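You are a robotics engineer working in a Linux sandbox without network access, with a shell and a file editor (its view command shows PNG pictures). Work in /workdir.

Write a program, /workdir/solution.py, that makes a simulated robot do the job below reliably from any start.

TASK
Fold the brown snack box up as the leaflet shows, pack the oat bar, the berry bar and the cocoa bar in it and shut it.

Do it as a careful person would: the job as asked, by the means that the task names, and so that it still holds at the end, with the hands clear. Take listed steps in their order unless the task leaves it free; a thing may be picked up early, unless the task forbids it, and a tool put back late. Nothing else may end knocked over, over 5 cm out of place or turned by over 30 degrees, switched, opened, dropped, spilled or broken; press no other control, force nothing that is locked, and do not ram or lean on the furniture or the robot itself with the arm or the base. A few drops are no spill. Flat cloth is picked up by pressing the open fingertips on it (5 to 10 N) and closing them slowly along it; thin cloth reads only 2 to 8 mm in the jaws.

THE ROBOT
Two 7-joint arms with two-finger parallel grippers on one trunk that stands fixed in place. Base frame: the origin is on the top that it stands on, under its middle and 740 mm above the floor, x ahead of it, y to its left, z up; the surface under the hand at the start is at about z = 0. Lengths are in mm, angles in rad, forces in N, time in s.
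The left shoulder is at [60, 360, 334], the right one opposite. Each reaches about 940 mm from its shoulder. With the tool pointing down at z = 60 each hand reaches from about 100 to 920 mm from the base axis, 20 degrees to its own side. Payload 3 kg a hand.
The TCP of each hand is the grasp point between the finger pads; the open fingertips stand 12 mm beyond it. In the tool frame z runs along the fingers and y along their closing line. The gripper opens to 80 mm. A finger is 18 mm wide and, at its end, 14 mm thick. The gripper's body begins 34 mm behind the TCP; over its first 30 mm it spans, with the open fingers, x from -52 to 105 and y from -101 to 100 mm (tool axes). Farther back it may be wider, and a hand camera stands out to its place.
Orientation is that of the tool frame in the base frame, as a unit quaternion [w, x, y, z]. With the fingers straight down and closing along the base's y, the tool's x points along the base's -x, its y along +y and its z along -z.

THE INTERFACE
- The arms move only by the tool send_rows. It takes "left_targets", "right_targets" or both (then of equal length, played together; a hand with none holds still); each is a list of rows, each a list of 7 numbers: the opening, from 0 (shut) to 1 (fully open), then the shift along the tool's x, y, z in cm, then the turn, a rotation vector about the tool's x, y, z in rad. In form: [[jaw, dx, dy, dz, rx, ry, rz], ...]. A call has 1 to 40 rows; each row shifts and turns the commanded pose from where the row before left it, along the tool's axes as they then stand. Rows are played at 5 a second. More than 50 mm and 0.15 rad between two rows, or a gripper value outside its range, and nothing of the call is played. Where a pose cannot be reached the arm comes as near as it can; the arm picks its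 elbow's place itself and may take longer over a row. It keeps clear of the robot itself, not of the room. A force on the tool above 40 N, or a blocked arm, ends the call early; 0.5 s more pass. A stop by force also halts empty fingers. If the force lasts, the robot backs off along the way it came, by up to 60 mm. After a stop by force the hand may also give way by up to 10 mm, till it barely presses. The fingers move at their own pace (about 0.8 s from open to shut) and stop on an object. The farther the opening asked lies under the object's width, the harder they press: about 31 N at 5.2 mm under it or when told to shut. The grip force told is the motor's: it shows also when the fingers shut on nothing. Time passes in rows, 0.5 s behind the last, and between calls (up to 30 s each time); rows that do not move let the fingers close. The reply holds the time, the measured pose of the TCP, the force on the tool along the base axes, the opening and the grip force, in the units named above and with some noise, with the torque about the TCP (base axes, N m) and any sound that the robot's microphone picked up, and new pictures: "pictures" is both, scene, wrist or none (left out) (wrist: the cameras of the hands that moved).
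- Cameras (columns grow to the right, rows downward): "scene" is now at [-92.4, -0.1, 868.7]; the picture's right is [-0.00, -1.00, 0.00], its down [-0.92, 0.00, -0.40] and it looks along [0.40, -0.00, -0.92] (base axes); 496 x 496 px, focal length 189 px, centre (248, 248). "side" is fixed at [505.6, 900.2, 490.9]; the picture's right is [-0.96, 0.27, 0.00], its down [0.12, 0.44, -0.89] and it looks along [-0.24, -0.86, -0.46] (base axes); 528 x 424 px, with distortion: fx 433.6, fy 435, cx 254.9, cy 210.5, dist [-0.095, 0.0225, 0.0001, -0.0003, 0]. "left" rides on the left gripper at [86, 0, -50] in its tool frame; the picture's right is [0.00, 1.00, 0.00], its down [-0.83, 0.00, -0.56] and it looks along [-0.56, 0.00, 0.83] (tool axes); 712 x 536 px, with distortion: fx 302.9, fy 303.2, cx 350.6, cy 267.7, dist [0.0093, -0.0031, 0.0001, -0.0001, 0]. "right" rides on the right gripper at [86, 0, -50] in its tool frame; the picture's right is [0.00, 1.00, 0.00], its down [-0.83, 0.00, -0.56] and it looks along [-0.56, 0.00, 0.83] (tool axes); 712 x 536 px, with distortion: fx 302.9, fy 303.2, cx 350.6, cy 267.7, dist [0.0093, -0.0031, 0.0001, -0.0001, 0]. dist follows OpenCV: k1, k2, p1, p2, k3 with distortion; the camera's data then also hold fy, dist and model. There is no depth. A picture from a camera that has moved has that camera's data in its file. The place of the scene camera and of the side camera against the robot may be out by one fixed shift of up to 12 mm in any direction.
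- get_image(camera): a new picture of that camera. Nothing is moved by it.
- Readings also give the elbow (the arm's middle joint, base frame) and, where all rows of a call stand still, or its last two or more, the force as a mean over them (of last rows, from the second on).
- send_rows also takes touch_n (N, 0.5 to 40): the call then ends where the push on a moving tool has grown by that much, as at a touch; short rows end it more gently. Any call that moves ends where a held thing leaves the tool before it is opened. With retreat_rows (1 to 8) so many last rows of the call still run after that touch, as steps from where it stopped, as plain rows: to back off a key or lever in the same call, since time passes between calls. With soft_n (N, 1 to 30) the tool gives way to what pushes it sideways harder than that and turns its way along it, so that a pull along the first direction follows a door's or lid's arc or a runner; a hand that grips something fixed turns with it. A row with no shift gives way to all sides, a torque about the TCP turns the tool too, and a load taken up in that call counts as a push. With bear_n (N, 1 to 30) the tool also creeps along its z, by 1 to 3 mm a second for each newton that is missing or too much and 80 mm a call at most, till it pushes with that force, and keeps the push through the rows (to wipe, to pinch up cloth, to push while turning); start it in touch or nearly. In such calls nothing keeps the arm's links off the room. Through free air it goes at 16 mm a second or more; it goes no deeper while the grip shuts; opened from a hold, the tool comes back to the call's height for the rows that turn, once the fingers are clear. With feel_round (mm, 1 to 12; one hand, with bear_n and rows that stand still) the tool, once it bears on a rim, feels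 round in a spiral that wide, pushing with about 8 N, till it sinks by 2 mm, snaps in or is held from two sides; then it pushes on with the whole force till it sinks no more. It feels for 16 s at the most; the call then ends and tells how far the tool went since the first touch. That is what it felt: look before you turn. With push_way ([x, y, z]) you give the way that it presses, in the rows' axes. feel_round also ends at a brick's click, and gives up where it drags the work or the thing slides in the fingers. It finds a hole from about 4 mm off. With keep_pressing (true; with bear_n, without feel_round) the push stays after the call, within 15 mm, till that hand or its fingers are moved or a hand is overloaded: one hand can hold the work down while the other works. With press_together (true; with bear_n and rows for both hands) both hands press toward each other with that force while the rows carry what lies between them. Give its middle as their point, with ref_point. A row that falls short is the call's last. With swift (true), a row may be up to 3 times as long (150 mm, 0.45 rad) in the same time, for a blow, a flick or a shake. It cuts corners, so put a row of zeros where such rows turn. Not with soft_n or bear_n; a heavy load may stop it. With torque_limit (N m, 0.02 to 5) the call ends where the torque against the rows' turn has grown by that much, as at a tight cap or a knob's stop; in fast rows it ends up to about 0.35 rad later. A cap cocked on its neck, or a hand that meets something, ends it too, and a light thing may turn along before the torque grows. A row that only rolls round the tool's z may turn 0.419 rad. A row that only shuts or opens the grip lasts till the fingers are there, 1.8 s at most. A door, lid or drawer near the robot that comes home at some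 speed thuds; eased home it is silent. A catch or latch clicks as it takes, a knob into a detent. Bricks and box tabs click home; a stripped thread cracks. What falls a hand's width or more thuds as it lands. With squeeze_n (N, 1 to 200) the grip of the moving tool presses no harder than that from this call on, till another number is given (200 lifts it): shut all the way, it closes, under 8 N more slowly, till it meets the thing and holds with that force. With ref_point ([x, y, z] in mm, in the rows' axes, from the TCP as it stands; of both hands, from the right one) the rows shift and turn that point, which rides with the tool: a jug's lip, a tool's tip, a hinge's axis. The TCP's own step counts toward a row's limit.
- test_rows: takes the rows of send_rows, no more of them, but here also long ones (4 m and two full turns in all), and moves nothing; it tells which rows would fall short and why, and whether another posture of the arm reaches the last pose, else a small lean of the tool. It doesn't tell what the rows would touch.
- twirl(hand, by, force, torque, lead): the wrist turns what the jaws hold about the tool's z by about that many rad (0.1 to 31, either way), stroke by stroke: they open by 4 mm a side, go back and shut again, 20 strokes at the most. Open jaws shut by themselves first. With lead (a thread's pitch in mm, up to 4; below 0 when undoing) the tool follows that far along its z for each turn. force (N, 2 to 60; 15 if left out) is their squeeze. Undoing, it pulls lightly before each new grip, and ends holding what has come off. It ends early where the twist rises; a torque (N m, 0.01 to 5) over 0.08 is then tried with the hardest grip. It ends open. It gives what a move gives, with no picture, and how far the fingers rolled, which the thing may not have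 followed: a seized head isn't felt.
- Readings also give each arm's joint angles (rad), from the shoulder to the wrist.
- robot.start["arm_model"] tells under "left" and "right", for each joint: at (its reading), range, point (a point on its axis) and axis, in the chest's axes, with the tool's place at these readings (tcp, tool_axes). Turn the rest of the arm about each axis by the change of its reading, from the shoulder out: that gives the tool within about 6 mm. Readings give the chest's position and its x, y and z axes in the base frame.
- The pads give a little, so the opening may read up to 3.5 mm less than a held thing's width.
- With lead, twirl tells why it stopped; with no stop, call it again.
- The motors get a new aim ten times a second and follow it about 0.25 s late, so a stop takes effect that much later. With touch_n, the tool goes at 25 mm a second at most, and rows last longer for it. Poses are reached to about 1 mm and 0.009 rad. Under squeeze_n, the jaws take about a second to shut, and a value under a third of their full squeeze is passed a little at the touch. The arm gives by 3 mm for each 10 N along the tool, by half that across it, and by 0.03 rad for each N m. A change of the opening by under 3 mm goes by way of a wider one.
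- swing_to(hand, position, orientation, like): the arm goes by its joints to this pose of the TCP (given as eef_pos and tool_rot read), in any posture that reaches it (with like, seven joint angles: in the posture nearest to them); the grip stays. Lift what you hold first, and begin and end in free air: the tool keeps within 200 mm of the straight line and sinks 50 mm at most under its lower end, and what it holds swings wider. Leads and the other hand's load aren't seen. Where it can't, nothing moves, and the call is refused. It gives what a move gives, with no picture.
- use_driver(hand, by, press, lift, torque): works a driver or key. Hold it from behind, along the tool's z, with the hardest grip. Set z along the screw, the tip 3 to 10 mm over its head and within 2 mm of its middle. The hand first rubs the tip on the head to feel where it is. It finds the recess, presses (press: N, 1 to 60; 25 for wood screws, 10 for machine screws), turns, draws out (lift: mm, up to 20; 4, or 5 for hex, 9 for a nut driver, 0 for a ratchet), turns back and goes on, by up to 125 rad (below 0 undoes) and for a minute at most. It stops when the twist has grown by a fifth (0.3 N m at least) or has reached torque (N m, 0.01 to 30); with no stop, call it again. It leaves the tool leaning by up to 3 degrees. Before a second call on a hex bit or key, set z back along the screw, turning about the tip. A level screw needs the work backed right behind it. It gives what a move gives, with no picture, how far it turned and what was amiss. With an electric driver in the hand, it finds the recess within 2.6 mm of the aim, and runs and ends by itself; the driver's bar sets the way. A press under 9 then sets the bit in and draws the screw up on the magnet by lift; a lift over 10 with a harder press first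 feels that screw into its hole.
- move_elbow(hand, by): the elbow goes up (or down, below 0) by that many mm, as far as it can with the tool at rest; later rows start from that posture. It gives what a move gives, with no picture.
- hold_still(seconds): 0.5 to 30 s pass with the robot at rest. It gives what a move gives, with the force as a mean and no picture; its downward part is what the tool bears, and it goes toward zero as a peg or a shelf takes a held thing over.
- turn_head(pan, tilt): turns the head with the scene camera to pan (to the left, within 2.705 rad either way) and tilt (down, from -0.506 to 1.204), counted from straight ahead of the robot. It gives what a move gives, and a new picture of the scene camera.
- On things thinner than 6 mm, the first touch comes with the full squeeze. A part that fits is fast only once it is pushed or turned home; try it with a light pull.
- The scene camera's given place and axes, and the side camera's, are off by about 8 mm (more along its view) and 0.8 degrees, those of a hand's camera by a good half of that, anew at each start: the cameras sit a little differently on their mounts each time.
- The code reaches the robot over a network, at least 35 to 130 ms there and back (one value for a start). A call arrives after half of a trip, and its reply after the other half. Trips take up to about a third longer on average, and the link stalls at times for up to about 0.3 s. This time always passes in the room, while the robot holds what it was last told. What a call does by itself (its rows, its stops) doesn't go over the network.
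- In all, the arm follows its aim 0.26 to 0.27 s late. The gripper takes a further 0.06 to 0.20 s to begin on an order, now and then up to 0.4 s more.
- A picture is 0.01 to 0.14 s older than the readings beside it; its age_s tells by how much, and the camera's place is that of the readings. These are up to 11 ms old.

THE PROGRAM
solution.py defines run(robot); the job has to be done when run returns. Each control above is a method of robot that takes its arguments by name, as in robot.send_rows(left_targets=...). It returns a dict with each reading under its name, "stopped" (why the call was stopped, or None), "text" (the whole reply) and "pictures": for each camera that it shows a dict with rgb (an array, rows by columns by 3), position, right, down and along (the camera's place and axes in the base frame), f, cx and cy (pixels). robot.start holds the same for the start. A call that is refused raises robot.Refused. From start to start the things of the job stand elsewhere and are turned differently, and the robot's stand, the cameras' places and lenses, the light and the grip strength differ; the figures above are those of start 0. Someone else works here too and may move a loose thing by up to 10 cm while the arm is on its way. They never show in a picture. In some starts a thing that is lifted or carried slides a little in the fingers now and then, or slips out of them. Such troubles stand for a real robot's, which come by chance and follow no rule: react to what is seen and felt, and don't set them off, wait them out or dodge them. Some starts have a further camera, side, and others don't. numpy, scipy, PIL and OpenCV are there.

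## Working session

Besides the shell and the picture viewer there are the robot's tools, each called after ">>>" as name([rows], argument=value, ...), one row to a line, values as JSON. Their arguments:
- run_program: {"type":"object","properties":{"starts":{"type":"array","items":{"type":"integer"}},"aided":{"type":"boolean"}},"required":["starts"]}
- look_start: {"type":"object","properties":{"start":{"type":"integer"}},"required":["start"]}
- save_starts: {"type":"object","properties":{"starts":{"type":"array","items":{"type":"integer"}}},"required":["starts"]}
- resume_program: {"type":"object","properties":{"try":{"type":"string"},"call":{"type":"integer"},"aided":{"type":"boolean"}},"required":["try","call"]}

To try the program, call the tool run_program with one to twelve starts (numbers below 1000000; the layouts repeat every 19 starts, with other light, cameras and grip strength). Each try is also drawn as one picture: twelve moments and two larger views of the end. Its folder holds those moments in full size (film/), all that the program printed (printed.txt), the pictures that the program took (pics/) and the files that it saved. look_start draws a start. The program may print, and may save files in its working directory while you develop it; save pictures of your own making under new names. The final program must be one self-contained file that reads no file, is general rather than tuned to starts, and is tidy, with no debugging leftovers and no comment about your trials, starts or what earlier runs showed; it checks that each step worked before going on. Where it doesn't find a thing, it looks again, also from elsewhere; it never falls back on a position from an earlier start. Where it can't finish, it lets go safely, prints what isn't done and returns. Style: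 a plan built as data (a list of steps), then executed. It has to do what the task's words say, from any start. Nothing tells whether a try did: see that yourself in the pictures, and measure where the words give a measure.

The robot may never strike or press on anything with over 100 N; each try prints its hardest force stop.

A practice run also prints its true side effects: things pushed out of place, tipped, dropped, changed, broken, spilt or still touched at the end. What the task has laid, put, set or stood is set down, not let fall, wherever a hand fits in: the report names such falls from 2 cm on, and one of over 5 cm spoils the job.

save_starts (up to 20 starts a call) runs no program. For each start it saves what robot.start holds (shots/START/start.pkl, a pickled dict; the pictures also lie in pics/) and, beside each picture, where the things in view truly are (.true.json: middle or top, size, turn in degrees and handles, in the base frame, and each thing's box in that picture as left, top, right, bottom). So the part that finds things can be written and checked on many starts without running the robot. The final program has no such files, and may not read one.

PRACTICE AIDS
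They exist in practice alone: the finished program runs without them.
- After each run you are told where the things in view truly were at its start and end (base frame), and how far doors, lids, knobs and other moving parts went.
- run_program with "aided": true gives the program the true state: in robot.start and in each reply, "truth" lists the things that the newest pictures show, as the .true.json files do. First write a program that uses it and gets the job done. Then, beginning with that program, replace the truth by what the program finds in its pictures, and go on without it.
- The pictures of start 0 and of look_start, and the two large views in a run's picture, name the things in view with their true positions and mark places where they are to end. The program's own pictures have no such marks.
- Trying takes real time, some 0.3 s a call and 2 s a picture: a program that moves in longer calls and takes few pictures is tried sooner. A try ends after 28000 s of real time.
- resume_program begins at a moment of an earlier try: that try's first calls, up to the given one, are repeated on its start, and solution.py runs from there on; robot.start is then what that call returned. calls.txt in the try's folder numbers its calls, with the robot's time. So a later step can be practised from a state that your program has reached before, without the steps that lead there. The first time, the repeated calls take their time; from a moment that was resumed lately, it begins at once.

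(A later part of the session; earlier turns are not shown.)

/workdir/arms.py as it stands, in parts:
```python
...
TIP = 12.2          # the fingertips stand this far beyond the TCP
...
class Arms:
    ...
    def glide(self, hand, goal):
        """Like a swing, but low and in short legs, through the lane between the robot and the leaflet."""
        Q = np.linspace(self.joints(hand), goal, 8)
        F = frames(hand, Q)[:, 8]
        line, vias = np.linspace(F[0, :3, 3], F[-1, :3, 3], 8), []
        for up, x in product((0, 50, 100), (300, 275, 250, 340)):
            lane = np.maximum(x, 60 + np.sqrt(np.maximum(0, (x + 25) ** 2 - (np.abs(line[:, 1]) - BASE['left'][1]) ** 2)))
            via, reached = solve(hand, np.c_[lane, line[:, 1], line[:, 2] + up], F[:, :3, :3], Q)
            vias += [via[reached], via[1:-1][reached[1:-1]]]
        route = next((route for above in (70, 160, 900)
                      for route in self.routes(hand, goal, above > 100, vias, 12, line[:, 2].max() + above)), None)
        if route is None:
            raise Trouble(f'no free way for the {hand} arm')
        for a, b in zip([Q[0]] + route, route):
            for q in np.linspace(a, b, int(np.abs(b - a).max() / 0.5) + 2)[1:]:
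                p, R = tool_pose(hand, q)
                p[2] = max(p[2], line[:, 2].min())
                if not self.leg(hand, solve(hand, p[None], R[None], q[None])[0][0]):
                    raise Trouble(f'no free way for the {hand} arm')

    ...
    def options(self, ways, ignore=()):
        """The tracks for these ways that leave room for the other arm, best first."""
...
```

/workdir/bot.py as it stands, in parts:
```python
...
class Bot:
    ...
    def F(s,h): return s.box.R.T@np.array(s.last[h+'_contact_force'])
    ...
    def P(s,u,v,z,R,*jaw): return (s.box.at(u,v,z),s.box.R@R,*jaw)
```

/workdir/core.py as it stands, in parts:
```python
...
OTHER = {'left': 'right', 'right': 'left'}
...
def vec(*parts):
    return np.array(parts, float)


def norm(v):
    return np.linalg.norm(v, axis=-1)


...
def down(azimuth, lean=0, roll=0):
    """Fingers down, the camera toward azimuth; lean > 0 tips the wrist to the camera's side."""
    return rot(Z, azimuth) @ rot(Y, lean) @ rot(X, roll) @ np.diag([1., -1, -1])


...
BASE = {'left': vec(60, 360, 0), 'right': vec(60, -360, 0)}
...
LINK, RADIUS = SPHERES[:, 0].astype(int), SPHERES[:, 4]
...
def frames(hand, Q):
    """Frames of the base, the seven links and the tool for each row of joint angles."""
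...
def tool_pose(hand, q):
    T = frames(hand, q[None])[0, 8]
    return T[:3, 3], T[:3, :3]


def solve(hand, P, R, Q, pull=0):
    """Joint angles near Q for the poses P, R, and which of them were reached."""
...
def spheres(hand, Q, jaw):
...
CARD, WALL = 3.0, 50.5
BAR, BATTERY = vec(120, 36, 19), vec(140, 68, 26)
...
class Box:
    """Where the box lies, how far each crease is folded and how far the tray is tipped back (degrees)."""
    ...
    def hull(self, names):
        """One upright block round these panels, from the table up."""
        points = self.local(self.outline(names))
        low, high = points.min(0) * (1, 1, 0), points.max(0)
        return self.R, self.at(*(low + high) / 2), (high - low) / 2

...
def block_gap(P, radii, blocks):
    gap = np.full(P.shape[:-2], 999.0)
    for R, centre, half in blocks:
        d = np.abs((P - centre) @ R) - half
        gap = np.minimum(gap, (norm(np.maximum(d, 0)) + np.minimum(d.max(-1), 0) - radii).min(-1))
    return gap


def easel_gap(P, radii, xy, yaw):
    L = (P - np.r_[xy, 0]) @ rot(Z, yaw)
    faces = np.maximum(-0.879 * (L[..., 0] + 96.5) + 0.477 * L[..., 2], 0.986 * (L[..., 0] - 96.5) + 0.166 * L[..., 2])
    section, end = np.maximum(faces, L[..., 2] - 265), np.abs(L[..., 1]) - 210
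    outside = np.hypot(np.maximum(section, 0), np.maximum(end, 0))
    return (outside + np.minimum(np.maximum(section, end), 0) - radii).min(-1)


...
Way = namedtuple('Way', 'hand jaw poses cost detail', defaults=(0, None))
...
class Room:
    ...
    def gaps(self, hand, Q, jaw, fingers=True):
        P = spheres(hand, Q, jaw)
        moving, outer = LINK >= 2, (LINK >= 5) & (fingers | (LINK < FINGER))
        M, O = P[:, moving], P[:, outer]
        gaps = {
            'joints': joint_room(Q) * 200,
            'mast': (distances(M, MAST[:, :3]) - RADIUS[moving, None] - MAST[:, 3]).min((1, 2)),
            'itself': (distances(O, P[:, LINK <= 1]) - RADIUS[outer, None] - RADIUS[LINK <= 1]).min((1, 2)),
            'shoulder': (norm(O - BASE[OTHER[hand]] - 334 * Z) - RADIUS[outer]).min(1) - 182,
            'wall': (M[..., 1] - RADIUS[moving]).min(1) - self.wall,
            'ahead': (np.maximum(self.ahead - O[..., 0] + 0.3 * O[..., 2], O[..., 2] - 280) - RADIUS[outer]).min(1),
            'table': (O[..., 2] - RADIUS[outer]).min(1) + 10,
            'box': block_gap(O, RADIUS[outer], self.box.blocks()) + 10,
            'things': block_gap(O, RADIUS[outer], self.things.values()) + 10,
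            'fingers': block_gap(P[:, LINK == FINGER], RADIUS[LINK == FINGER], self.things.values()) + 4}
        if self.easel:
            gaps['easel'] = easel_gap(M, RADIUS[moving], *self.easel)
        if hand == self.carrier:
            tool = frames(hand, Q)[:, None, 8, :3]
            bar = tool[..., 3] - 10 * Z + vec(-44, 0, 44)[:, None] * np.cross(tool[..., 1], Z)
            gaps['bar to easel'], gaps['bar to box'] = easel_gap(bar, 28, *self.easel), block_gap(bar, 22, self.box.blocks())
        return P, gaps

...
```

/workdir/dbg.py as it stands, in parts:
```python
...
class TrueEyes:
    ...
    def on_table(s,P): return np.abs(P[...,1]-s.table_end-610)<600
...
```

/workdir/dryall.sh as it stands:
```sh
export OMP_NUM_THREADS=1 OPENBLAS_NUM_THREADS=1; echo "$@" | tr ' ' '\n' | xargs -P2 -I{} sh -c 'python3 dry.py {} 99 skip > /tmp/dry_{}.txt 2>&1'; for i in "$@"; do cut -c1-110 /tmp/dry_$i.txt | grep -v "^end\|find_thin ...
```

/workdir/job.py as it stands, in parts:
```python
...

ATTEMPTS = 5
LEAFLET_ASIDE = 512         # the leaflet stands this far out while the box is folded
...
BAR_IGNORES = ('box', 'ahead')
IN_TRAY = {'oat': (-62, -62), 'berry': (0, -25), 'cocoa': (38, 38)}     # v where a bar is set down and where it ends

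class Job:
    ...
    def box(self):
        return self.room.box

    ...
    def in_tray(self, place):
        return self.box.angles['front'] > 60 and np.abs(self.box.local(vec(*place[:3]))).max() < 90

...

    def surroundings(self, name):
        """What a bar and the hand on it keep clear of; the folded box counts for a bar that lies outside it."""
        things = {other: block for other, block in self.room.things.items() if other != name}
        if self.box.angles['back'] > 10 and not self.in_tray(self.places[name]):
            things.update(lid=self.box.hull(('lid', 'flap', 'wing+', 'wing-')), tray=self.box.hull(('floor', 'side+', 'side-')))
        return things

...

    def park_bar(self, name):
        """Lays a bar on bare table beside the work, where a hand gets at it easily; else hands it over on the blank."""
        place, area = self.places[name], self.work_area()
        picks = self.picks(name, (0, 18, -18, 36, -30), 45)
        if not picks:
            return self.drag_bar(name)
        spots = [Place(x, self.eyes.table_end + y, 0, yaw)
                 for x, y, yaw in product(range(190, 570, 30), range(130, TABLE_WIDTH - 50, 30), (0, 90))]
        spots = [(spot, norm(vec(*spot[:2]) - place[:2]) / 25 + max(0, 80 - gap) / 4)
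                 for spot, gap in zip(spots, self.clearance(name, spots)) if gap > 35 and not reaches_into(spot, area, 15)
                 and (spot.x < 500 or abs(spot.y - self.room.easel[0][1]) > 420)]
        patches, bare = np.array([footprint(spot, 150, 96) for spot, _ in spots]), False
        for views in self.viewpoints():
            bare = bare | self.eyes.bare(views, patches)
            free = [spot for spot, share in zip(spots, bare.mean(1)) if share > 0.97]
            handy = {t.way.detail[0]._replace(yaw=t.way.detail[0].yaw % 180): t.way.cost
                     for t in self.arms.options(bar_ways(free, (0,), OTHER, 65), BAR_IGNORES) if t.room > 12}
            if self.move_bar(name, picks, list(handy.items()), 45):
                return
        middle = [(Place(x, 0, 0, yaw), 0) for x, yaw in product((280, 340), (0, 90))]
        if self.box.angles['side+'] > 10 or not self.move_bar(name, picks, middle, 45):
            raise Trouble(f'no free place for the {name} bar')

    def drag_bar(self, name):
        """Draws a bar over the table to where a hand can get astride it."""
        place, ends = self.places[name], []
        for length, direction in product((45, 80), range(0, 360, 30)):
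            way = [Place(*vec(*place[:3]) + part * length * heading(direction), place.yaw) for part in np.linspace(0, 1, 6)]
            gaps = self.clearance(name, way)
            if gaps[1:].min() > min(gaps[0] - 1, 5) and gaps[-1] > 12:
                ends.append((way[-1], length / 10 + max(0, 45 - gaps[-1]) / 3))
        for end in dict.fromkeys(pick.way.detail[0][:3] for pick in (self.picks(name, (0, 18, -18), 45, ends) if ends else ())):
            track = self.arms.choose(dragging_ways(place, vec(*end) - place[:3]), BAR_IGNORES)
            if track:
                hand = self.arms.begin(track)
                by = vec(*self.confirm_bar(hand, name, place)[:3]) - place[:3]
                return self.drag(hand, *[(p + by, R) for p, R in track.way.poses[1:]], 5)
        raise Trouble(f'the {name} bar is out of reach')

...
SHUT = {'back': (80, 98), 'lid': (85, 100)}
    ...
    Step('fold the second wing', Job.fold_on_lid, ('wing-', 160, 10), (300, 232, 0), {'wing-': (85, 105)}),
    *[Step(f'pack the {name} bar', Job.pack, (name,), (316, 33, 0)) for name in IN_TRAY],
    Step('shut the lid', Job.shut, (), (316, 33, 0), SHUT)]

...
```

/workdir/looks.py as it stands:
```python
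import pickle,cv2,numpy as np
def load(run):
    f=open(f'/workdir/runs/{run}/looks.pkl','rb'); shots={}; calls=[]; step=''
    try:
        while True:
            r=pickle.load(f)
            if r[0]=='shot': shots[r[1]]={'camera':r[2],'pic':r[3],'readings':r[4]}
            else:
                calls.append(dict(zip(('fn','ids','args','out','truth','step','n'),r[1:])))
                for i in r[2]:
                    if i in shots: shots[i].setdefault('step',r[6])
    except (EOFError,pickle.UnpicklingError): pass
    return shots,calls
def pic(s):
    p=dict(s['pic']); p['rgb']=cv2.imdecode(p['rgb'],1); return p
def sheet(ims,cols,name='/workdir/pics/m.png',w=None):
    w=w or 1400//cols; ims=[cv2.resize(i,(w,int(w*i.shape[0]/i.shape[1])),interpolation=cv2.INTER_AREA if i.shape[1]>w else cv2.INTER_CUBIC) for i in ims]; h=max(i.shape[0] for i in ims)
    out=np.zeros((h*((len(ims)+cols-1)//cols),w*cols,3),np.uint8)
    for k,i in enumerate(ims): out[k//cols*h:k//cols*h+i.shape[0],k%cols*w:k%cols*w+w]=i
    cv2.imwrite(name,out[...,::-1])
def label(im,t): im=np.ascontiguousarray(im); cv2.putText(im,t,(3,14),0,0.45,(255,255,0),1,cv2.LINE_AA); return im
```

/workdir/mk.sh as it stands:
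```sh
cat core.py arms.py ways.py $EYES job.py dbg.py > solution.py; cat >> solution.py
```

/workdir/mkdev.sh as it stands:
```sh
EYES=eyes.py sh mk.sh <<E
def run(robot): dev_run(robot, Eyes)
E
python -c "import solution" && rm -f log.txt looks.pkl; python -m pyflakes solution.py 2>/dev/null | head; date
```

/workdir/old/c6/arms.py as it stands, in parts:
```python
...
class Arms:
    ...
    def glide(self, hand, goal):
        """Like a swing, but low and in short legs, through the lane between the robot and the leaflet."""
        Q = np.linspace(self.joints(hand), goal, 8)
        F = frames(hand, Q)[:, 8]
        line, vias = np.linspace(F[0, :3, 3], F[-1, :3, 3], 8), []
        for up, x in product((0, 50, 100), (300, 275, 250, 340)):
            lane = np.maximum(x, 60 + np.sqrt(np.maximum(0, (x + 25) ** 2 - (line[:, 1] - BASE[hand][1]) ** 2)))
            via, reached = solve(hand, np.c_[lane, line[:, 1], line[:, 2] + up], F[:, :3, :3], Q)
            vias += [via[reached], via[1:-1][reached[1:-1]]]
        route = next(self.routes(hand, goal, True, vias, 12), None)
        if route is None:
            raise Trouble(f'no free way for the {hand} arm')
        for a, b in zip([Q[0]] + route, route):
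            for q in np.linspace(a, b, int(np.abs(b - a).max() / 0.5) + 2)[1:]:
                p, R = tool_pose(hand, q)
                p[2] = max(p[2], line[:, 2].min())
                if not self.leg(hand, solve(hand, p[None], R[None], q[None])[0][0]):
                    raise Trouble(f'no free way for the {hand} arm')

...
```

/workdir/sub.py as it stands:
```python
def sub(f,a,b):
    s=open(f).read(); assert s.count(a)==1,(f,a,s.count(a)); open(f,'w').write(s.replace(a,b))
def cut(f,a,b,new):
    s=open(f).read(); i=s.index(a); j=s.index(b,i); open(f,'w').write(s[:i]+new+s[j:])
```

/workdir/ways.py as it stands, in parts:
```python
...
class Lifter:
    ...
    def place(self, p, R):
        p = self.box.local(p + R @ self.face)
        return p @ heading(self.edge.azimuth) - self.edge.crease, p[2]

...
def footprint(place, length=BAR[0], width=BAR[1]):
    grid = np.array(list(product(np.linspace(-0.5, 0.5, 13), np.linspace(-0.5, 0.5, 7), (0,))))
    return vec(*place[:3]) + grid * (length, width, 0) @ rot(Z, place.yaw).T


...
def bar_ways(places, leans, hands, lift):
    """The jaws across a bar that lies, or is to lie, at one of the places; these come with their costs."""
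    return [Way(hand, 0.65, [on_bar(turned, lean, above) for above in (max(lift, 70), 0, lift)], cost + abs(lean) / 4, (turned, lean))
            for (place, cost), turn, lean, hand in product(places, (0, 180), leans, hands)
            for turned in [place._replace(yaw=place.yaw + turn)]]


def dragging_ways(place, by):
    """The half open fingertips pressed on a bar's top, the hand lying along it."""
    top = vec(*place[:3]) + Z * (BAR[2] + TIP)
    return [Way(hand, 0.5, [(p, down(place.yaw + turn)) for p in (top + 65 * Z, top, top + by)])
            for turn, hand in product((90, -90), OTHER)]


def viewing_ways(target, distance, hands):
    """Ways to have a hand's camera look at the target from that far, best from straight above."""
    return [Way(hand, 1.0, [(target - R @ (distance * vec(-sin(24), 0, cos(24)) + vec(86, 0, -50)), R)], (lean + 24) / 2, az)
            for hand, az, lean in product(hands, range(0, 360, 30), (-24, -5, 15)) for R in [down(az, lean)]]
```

```bash
cd /workdir && time sh dryall.sh 10 11 12 13 14 15 16 17 18
```

```text
===== 10
   ! 33 3 clear_bar oat: the oat bar is out of reach
   ! 33 3 clear_bar oat: the oat bar is out of reach
   ! 33 3 clear_bar oat: the oat bar is out of reach
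FAILED 3 take the oat bar out of the way the oat bar is out of reach
end 33 58 s; real 13 cpu 13 (217.2,29.9,
===== 11
   park cocoa [ 488. -316.    0.  -10.] [ 520. -400.    0.  180.]
   park berry [324. 508.   0. -12.] [340. 530.   0. 180.]
   ! 72 8 pack berry: the berry bar is hard to reach
end 114 158 s; real 24 cpu 25 (316.0,33.
===== 12
   park oat [ 337.  218.    0. -174.] [ 400. -520.    0.   90.]
end 108 151 s; real 21 cpu 21 (316.0,33.
===== 13
   park berry [344. 257.   0. 106.] [550. 410.   0.  90.]
   park oat [361. 394.   0. 178.] [370. 440.   0. 180.]
   ! 53 7 pack oat: the oat bar is hard to reach
end 112 164 s; real 17 cpu 18 (316.0,33.
===== 14
   park oat [236. 418.   0.  35.] [220. 640.   0.   0.]
   park cocoa [ 337. -258.    0. -166.] [ 460. -260.    0.  270.]
   park cocoa [ 460. -260.    0.  270.] [ 490. -260.    0.  270.]
   ! 112 9 pack cocoa: the cocoa bar is hard to reach
   ! 127 9 pack cocoa: the cocoa bar is hard to reach
   ! 142 9 pack cocoa: the cocoa bar is hard to reach
FAILED 9 pack the cocoa bar the cocoa bar is hard to reach
end 145 199 s; real 43 cpu 43 (316.0,33.
===== 15
   park oat [273. 382.   0. 169.] [250. 640.   0. 180.]
   park cocoa [ 313. -249.    0.   32.] [ 460. -320.    0.   90.]
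end 119 166 s; real 24 cpu 25 (316.0,33.
===== 16
   ! 32 3 clear_bar oat: the oat bar is out of reach
   ! 32 3 clear_bar oat: the oat bar is out of reach
   ! 32 3 clear_bar oat: the oat bar is out of reach
FAILED 3 take the oat bar out of the way the oat bar is out of reach
end 32 58 s; real 8 cpu 9 (43.0,179.0,-2
===== 17
   park oat [ 363.  330.    0. -176.] [400. 390.   0. 180.]
   park cocoa [ 325. -330.    3.  108.] [ 340. -570.    0.   90.]
end 112 158 s; real 28 cpu 28 (316.0,33.
===== 18
   park oat [322. 287.   0. -15.] [400. 390.   0. 180.]
   park berry [ 162.  143.    0. -146.] [ 430. -630.    0.  270.]
   dragged cocoa [ 504. -467.    0. -179.] [  0. -45.   0.]
   ! 94 9 pack cocoa: the cocoa bar is hard to reach
end 113 166 s; real 28 cpu 28 (316.0,33.
real	1m48.311s
user	3m26.076s
sys	0m4.801s
```

```bash
cd /workdir && cat > t8.py <<'E'
from ev import *
import glob,os
rows=[]
for d in sorted(glob.glob('runs/*/looks.pkl')):
    run=d.split('/')[1]
    if os.path.getsize(d)<1e6: continue
    s,c=load(run)
    for i,sh in s.items():
        R=sh['readings']
        for h in OTHER:
            q=vec(*R[h+'_joint angles'])[None]; P=spheres(h,q,1)[0]; S=BASE[OTHER[h]]+334*Z
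            g=norm(P-S)-RADIUS; g[LINK<5]=999; F=frames(h,q)[0]
            if g.min()<205: rows.append((round(g.min()),LINK[g.argmin()],round(norm(F[5,:3,3]-S)),(F[5,:3,3]-S).round(),run,i,h,sh.get('step'),R[OTHER[h]+'_joint angles'][:2]))
rows.sort(key=lambda r:r[0])
last=None
for r in rows:
    if (r[0],r[4])!=last: print(*r)
    last=(r[0],r[4])
E
OMP_NUM_THREADS=1 python t8.py | head -40
```

```text
111 8 296 [ 70. 256. 131.] 102_start57 9 left 2 calibrate [-0.054, -0.955]
121 6 237 [110. 208. -33.] 090_start36 35 left 6 fold_side side+ [-0.066, -0.955]
123 5 251 [239. -70. -30.] 102_start66 22 right 4 clear_bar berry [-0.663, -0.923]
124 8 302 [ 65. 294. -31.] 102_start61 13 left 2 calibrate [-0.065, -0.955]
126 5 254 [242. -71. -31.] 102_start66 26 right 4 clear_bar berry [-0.661, -0.923]
136 5 255 [ 202. -139.  -72.] 092_start54 34 right 3 clear_bar oat [-0.649, -0.927]
137 5 255 [ 202. -138.  -72.] 090_start35 37 right 3 clear_bar oat [-0.649, -0.925]
138 8 305 [165. 235. 103.] 086_start36 11 left 2 calibrate [-0.068, -0.953]
139 8 305 [166. 235. 102.] 090_start36 11 left 2 calibrate [-0.066, -0.958]
142 5 271 [252. -92. -39.] 100_start26 21 right 4 clear_bar berry [-0.649, -0.927]
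142 8 326 [107. 272. 144.] 101_start62 9 left None [-0.066, -0.953]
143 8 337 [ 68. 303. 131.] 102_start61 9 left 2 calibrate [-0.065, -0.955]
145 5 274 [254. -95. -38.] 102_start59 22 right 3 clear_bar oat [-0.646, -0.923]
146 8 341 [ 92. 295. 144.] 102_start64 9 left 2 calibrate [-0.065, -0.953]
147 8 313 [164. 247. 102.] 100_start26 11 left 2 calibrate [-0.066, -0.953]
147 8 324 [115. 267. 144.] 102_start63 19 left 2 calibrate [-0.066, -0.953]
149 6 265 [101. 241. -45.] 087_start21 2 left None [-0.065, -0.955]
149 6 268 [106. 245. -31.] 102_start59 30 left 6 fold_side side+ [-0.066, -0.951]
150 6 265 [101. 241. -45.] 086_start21 25 left 6 fold_side side+ [-0.063, -0.953]
150 6 265 [100. 241. -44.] 088_start21 2 left None [-0.065, -0.955]
150 6 276 [ 61. 265.  50.] 100_start25 10 left 2 calibrate [-0.066, -0.955]
152 8 348 [ 72. 339. -30.] 102_start66 13 left 2 calibrate [-0.066, -0.953]
152 5 272 [ 186. -168. -104.] 102_start73 20 right 3 clear_bar oat [-0.658, -0.922]
154 8 356 [ 82. 315. 144.] 102_start59 9 left 2 calibrate [-0.065, -0.953]
155 5 262 [ 119. -229.  -46.] 100_start25 17 right 3 clear_bar oat [-0.646, -0.925]
156 6 282 [ 61. 271.  50.] 100_start24 10 left 2 calibrate [-0.066, -0.953]
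156 8 330 [ 71. 291. 139.] 100_start25 9 left 2 calibrate [-0.066, -0.955]
156 8 330 [ 97. 314. -31.] 102_start57 13 left 2 calibrate [-0.054, -0.955]
156 5 263 [ 120. -229.  -46.] 102_start63 32 right 3 clear_bar oat [-0.648, -0.927]
157 5 286 [ 239. -146.  -58.] 102_start73 15 right 2 calibrate [-0.658, -0.922]
158 8 304 [ 154. -251.   74.] 102_start73 14 right 2 calibrate [-0.658, -0.922]
159 6 281 [  85. -265.  -38.] 100_start25 21 right 3 clear_bar oat [-0.646, -0.925]
160 6 280 [109. 247. -77.] 087_start21 5 left None [-0.065, -0.955]
160 5 269 [162. 209.  50.] 090_start23 12 left 2 calibrate [-0.065, -0.953]
161 8 335 [ 72. 297. 138.] 100_start24 9 left 2 calibrate [-0.066, -0.953]
162 5 270 [162. 210.  50.] 092_start42 12 left 2 calibrate [-0.066, -0.951]
164 6 282 [113. 255. -41.] 101_start62 10 left None [-0.066, -0.953]
164 8 354 [ 86. 343. -29.] 102_start59 13 left 2 calibrate [-0.065, -0.955]
164 8 356 [100. 310. 144.] 102_start74 9 left 2 calibrate [-0.063, -0.956]
165 6 283 [113. 257. -41.] 101_start62 16 left 2 calibrate [-0.066, -0.953]
```

```bash
cd /workdir && cat > t8.py <<'E'
from ev import *
import glob,os
rows=[]
for d in sorted(glob.glob('runs/*/looks.pkl')):
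    run=d.split('/')[1]
    if os.path.getsize(d)<1e6: continue
    s,c=load(run)
    for i,sh in s.items():
        R=sh['readings']
        for h in OTHER:
          for b in OTHER:
            q=vec(*R[h+'_joint angles'])[None]; P=spheres(h,q,1)[0]; S=BASE[b]+np.clip(P[:,2:],0,100)*Z
            g=norm(P-S)-RADIUS; g[LINK<5]=999
            if g.min()<140: rows.append((round(g.min()),LINK[g.argmin()],(P[g.argmin()]-BASE[b]).round(),run,i,h,b,sh.get('step')))
rows.sort(key=lambda r:r[0])
last=None
for r in rows:
    if (r[0],r[3])!=last: print(*r)
    last=(r[0],r[3])
# the boundary mapped in run 104
q0=vec(1.13,0.47,0.26,2.18,0.24,0.42,1.16); p,R=tool_pose('left',q0)
for d,ok in (((-30,0,10),0),((0,-30,10),0),((30,-60,-10),0),((-30,0,20),1),((0,-30,20),1),((30,-60,0),1),((0,0,-70),1),((0,0,-30),1),((30,-30,-30),1),((-30,30,-30),1),((60,-60,-30),1),((0,0,0),1)):
    q=solve('left',(p+d)[None],R[None],q0[None])[0]; P=spheres('left',q,0)[0]; b='right'; S=BASE[b]+np.clip(P[:,2:],0,100)*Z; g=norm(P-S)-RADIUS; g[LINK<5]=999
    print(d,ok,round(g.min()),(P[g.argmin()]-BASE[b]).round())
E
OMP_NUM_THREADS=1 python t8.py > /tmp/o.txt; head -22 /tmp/o.txt; tail -12 /tmp/o.txt
```

```text
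111 8 [129.   4. 137.] 102_start66 22 right left 4 clear_bar berry
112 8 [130.   2. 136.] 102_start66 34 right left 4 clear_bar berry
113 8 [130.   3. 138.] 102_start66 38 right left 4 clear_bar berry
114 8 [131.   3. 138.] 102_start66 26 right left 4 clear_bar berry
115 8 [ 23. 127. 148.] 100_start26 25 left right 6 fold_side side+
116 8 [ 23. 128. 147.] 102_start64 30 left right 6 fold_side side+
117 8 [104.  79. 152.] 102_start74 51 left right 6 fold_side side+
118 8 [108.  73. 155.] 102_start74 54 left right 6 fold_side side+
123 8 [140. -19. 140.] 102_start73 20 right left 3 clear_bar oat
124 8 [140.  -8. 144.] 090_start35 37 right left 3 clear_bar oat
125 8 [141.  -9. 144.] 092_start54 34 right left 3 clear_bar oat
127 8 [ 93. 116. 120.] 102_start74 12 left right 2 calibrate
129 8 [ 94. 113. 130.] 090_start36 35 left right 6 fold_side side+
129 9 [115. -78.  88.] 100_start25 17 right left 3 clear_bar oat
129 8 [ 45. 144. 120.] 102_start61 12 left right 2 calibrate
130 8 [  82. -116.  153.] 102_start63 32 right left 3 clear_bar oat
134 9 [ 40. 130. 146.] 102_start61 13 left right 2 calibrate
135 8 [  73. -131.  150.] 102_start58 89 right left 17 fold_on_lid wing-
136 8 [  72. -132.  152.] 102_start73 91 right left 17 fold_on_lid wing-
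137 8 [ -30. -144.  163.] 090_start35 45 right left 6 fold_side side+
137 8 [  75. -132.  150.] 092_start54 115 right left 16 fold_on_lid wing+
137 8 [  54. -150.  120.] 102_start73 13 right left 2 calibrate
(-30, 0, 10) 0 100 [ 73.  78. 163.]
(0, -30, 10) 0 106 [103.  48. 163.]
(30, -60, -10) 0 101 [ 46.  98. 159.]
(-30, 0, 20) 1 106 [ 73.  78. 173.]
(0, -30, 20) 1 111 [103.  48. 173.]
(30, -60, 0) 1 106 [ 46.  98. 169.]
(0, 0, -70) 1 106 [103.  78.  83.]
(0, 0, -30) 1 108 [103.  78. 123.]
(30, -30, -30) 1 119 [ 46. 128. 139.]
(-30, 30, -30) 1 109 [ 73. 108. 122.]
(60, -60, -30) 1 107 [ 76.  98. 139.]
(0, 0, 0) 1 116 [103.  78. 153.]
```

```bash
cd /workdir && cat > e.py <<'E'
from sub import *
sub('core.py',"""            'shoulder': (norm(O - BASE[OTHER[hand]] - 334 * Z) - RADIUS[outer]).min(1) - 182,
""","""            'other base': (norm(O - BASE[OTHER[hand]] - np.minimum(O[..., 2:], 100) * Z) - RADIUS[outer]).min(1) - 105,
""")
sub('arms.py',"(np.abs(line[:, 1]) - BASE['left'][1]) ** 2","(line[:, 1] - BASE[hand][1]) ** 2")
cut('job.py',"    def surroundings(self, name):","    def park_bar",'''    def surroundings(self, name, box):
        """What a bar and the hand on it keep clear of; the folded box counts for a bar that lies outside it."""
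        things = {other: block for other, block in self.room.things.items() if other != name}
        if box.angles['back'] > 10 and not self.in_tray(self.places[name]):
            things.update(lid=box.hull(('lid', 'flap', 'wing+', 'wing-')), tray=box.hull(('floor', 'side+', 'side-')))
        return things

    def clearance(self, name, places):
        outlines, things = np.array([footprint(place) for place in places]) + CARD * Z, self.surroundings(name, self.box)
        gaps = np.minimum(block_gap(outlines, 0, things.values()), easel_gap(outlines, 0, *self.room.easel))
        return np.where(self.eyes.on_table(outlines).all(1), gaps, -99)

    def picks(self, name, leans, lift, places=None, box=None):
        """Tracks to pick a bar up where it lies, or at one of the places."""
        self.room.things.pop(name, None)
        things, self.room.things = self.room.things, self.surroundings(name, box or self.box)
        tracks = self.arms.options(bar_ways([(self.places[name], 0)] if places is None else places, leans, OTHER, lift), BAR_IGNORES)
        self.room.things = things
        return tracks

''')
sub('job.py',"""                     for t in self.arms.options(bar_ways(free, (0,), OTHER, 65), BAR_IGNORES) if t.room > 12}""","""                     for t in self.picks(name, (0,), 65, free, OPEN_BOX) if t.room > 12}""")
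sub('job.py',"""(self.picks(name, (0, 18, -18), 45, ends) if ends else ())):""","""self.picks(name, (0, 18, -18), 45, ends)):""")
sub('job.py',"""IN_TRAY = {""","""PACKING = (316, 33, 0)      # where the box is packed and shut
OPEN_BOX = Box(PACKING, 0, {'side+': 90, 'side-': 90, 'back': 32, 'flap': 60, 'wing+': 92, 'wing-': 92})
IN_TRAY = {""")
s=open('job.py').read(); s=s.replace("(name,), (316, 33, 0))","(name,), PACKING)").replace("(), (316, 33, 0), SHUT)","(), PACKING, SHUT)"); open('job.py','w').write(s)
E
python e.py; time sh dryall.sh 0 1 2 3 5 6 9 10 14 16 18
```

```text
===== 0
   park oat [277. 389.   0. 148.] [ 490. -410.    0.   90.]
end 106 158 s; real 16 cpu 17 (316.0,33.
===== 1
   park cocoa [ 271. -205.    0.   15.] [ 460. -290.    0.   90.]
   park oat [264. 520.   0. 140.] [220. 640.   0. 180.]
   ! 60 7 pack oat: the oat bar is hard to reach
end 120 171 s; real 23 cpu 23 (316.0,33.
===== 2
   park oat [339. 349.   0. -95.] [ 550. -570.    0.  180.]
   dragged cocoa [ 483. -441.    0.  -13.] [-69.3 -40.    0. ]
   ! 60 5 clear_bar cocoa: the cocoa bar is still in the way
   park cocoa [ 414. -481.    0.  -13.] [ 370. -540.    0.  270.]
end 128 187 s; real 38 cpu 38 (316.0,33.
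===== 3
   park oat [401. 259.   0. -98.] [460. 560.   0. 180.]
   park berry [ 277.  475.    0. -148.] [340. 530.   0. 180.]
   ! 74 8 pack berry: the berry bar is hard to reach
end 114 164 s; real 30 cpu 30 (316.0,33.
===== 5
   park oat [ 311. -134.    0. -123.] [520. 360.   0. 180.]
   park berry [ 266.  200.    0. -150.] [ 370. -570.    0.  270.]
end 119 171 s; real 35 cpu 36 (316.0,33.
===== 6
   park oat [157. 238.   0. -24.] [550. 310.   0. 270.]
   park berry [320. 275.   0.  -8.] [460. 310.   0. 270.]
end 116 173 s; real 22 cpu 22 (316.0,33.
===== 9
   ! 32 4 clear_bar berry: the berry bar is out of reach
   ! 32 4 clear_bar berry: the berry bar is out of reach
   ! 32 4 clear_bar berry: the berry bar is out of reach
FAILED 4 take the berry bar out of the way the berry bar is out of reach
end 32 56 s; real 17 cpu 17 (209.8,-82.2
===== 10
   ! 33 3 clear_bar oat: the oat bar is out of reach
   ! 33 3 clear_bar oat: the oat bar is out of reach
   ! 33 3 clear_bar oat: the oat bar is out of reach
FAILED 3 take the oat bar out of the way the oat bar is out of reach
end 33 55 s; real 16 cpu 17 (217.2,29.9,
===== 14
   park oat [236. 418.   0.  35.] [220. 640.   0.   0.]
   park cocoa [ 337. -258.    0. -166.] [ 460. -290.    0.  270.]
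end 116 166 s; real 20 cpu 20 (316.0,33.
===== 16
   park oat [280. 367.   0.  89.] [340   0   0 270]
   ! 49 3 clear_bar oat: the oat bar is still in the way
   park oat [340   0   0 270] [550. 610.   0. 180.]
   park cocoa [ 455. -291.    0. -162.] [ 460. -350.    0.  270.]
end 135 187 s; real 24 cpu 24 (316.0,33.
===== 18
   park oat [322. 287.   0. -15.] [400. 390.   0. 180.]
   park berry [ 162.  143.    0. -146.] [ 400. -630.    0.  270.]
   dragged cocoa [ 504. -467.    0. -179.] [  0. -45.   0.]
   ! 94 9 pack cocoa: the cocoa bar is hard to reach
end 113 171 s; real 30 cpu 30 (316.0,33.
real	2m28.132s
user	4m30.284s
sys	0m6.239s
```

```bash
cd /workdir && cat > e.py <<'E'
from sub import *
cut('ways.py',"def dragging_ways(place, by):","def viewing_ways",'''def dragging_ways(place, by):
    """The shut fingertips pressed on the middle of a bar's top."""
    top = vec(*place[:3]) + Z * BAR[2]
    return [Way(hand, 0.0, [(p - R @ vec(8.7 * np.sign(lean), 0, TIP), R) for p in (top + 65 * Z, top, top + by)],
                abs(lean) / 4 + 3 * bool(turn % 180 - 90))
            for turn, lean, hand in product(range(0, 360, 45), (0, 20, -20, 35, -35), OTHER) for R in [down(place.yaw + turn, lean)]]


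''')
E
python e.py; python - <<'E'
exec(open('/workdir/core.py').read())
for lean in (20,-20):
    R=down(0,lean); print(lean,[(x,round((R@vec(x,0,12.2))[2],1)) for x in (8.7,-8.7)])
E
time sh dryall.sh 9 10 2 18
```

```text
20 [(8.7, np.float64(-14.4)), (-8.7, np.float64(-8.5))]
-20 [(8.7, np.float64(-8.5)), (-8.7, np.float64(-14.4))]
===== 9
   dragged berry [221. 282.   0.  43.] [ 40.  -69.3   0. ]
   ! 40 4 clear_bar berry: the berry bar is still in the way
   park berry [261. 213.   0.  43.] [ 490. -540.    0.  270.]
end 112 171 s; real 23 cpu 24 (316.0,33.
===== 10
   dragged oat [255. 363.   0.  72.] [ 69.3 -40.    0. ]
   ! 40 3 clear_bar oat: the oat bar is still in the way
   park oat [324. 323.   0.  72.] [340. 380.   0.   0.]
   park cocoa [ 477. -320.    0.  -60.] [ 490. -310.    0.  270.]
   park berry [217. 560.   0.  34.] [280. 590.   0. 180.]
   ! 99 8 pack berry: the berry bar is hard to reach
end 139 198 s; real 45 cpu 44 (316.0,33.
===== 2
   park oat [339. 349.   0. -95.] [ 550. -570.    0.  180.]
   dragged cocoa [ 483. -441.    0.  -13.] [-69.3 -40.    0. ]
   ! 60 5 clear_bar cocoa: the cocoa bar is still in the way
   park cocoa [ 414. -481.    0.  -13.] [ 370. -540.    0.  270.]
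end 128 187 s; real 35 cpu 35 (316.0,33.
===== 18
   park oat [322. 287.   0. -15.] [400. 390.   0. 180.]
   park berry [ 162.  143.    0. -146.] [ 400. -630.    0.  270.]
   dragged cocoa [ 504. -467.    0. -179.] [  0. -45.   0.]
   ! 94 9 pack cocoa: the cocoa bar is hard to reach
end 113 171 s; real 31 cpu 31 (316.0,33.
real	1m18.352s
user	2m12.014s
sys	0m3.042s
```

```bash
cd /workdir && sed -i 's/^ATTEMPTS = 5/ATTEMPTS = 6/' job.py && sh mkdev.sh
```

```text
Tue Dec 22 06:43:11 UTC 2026
```

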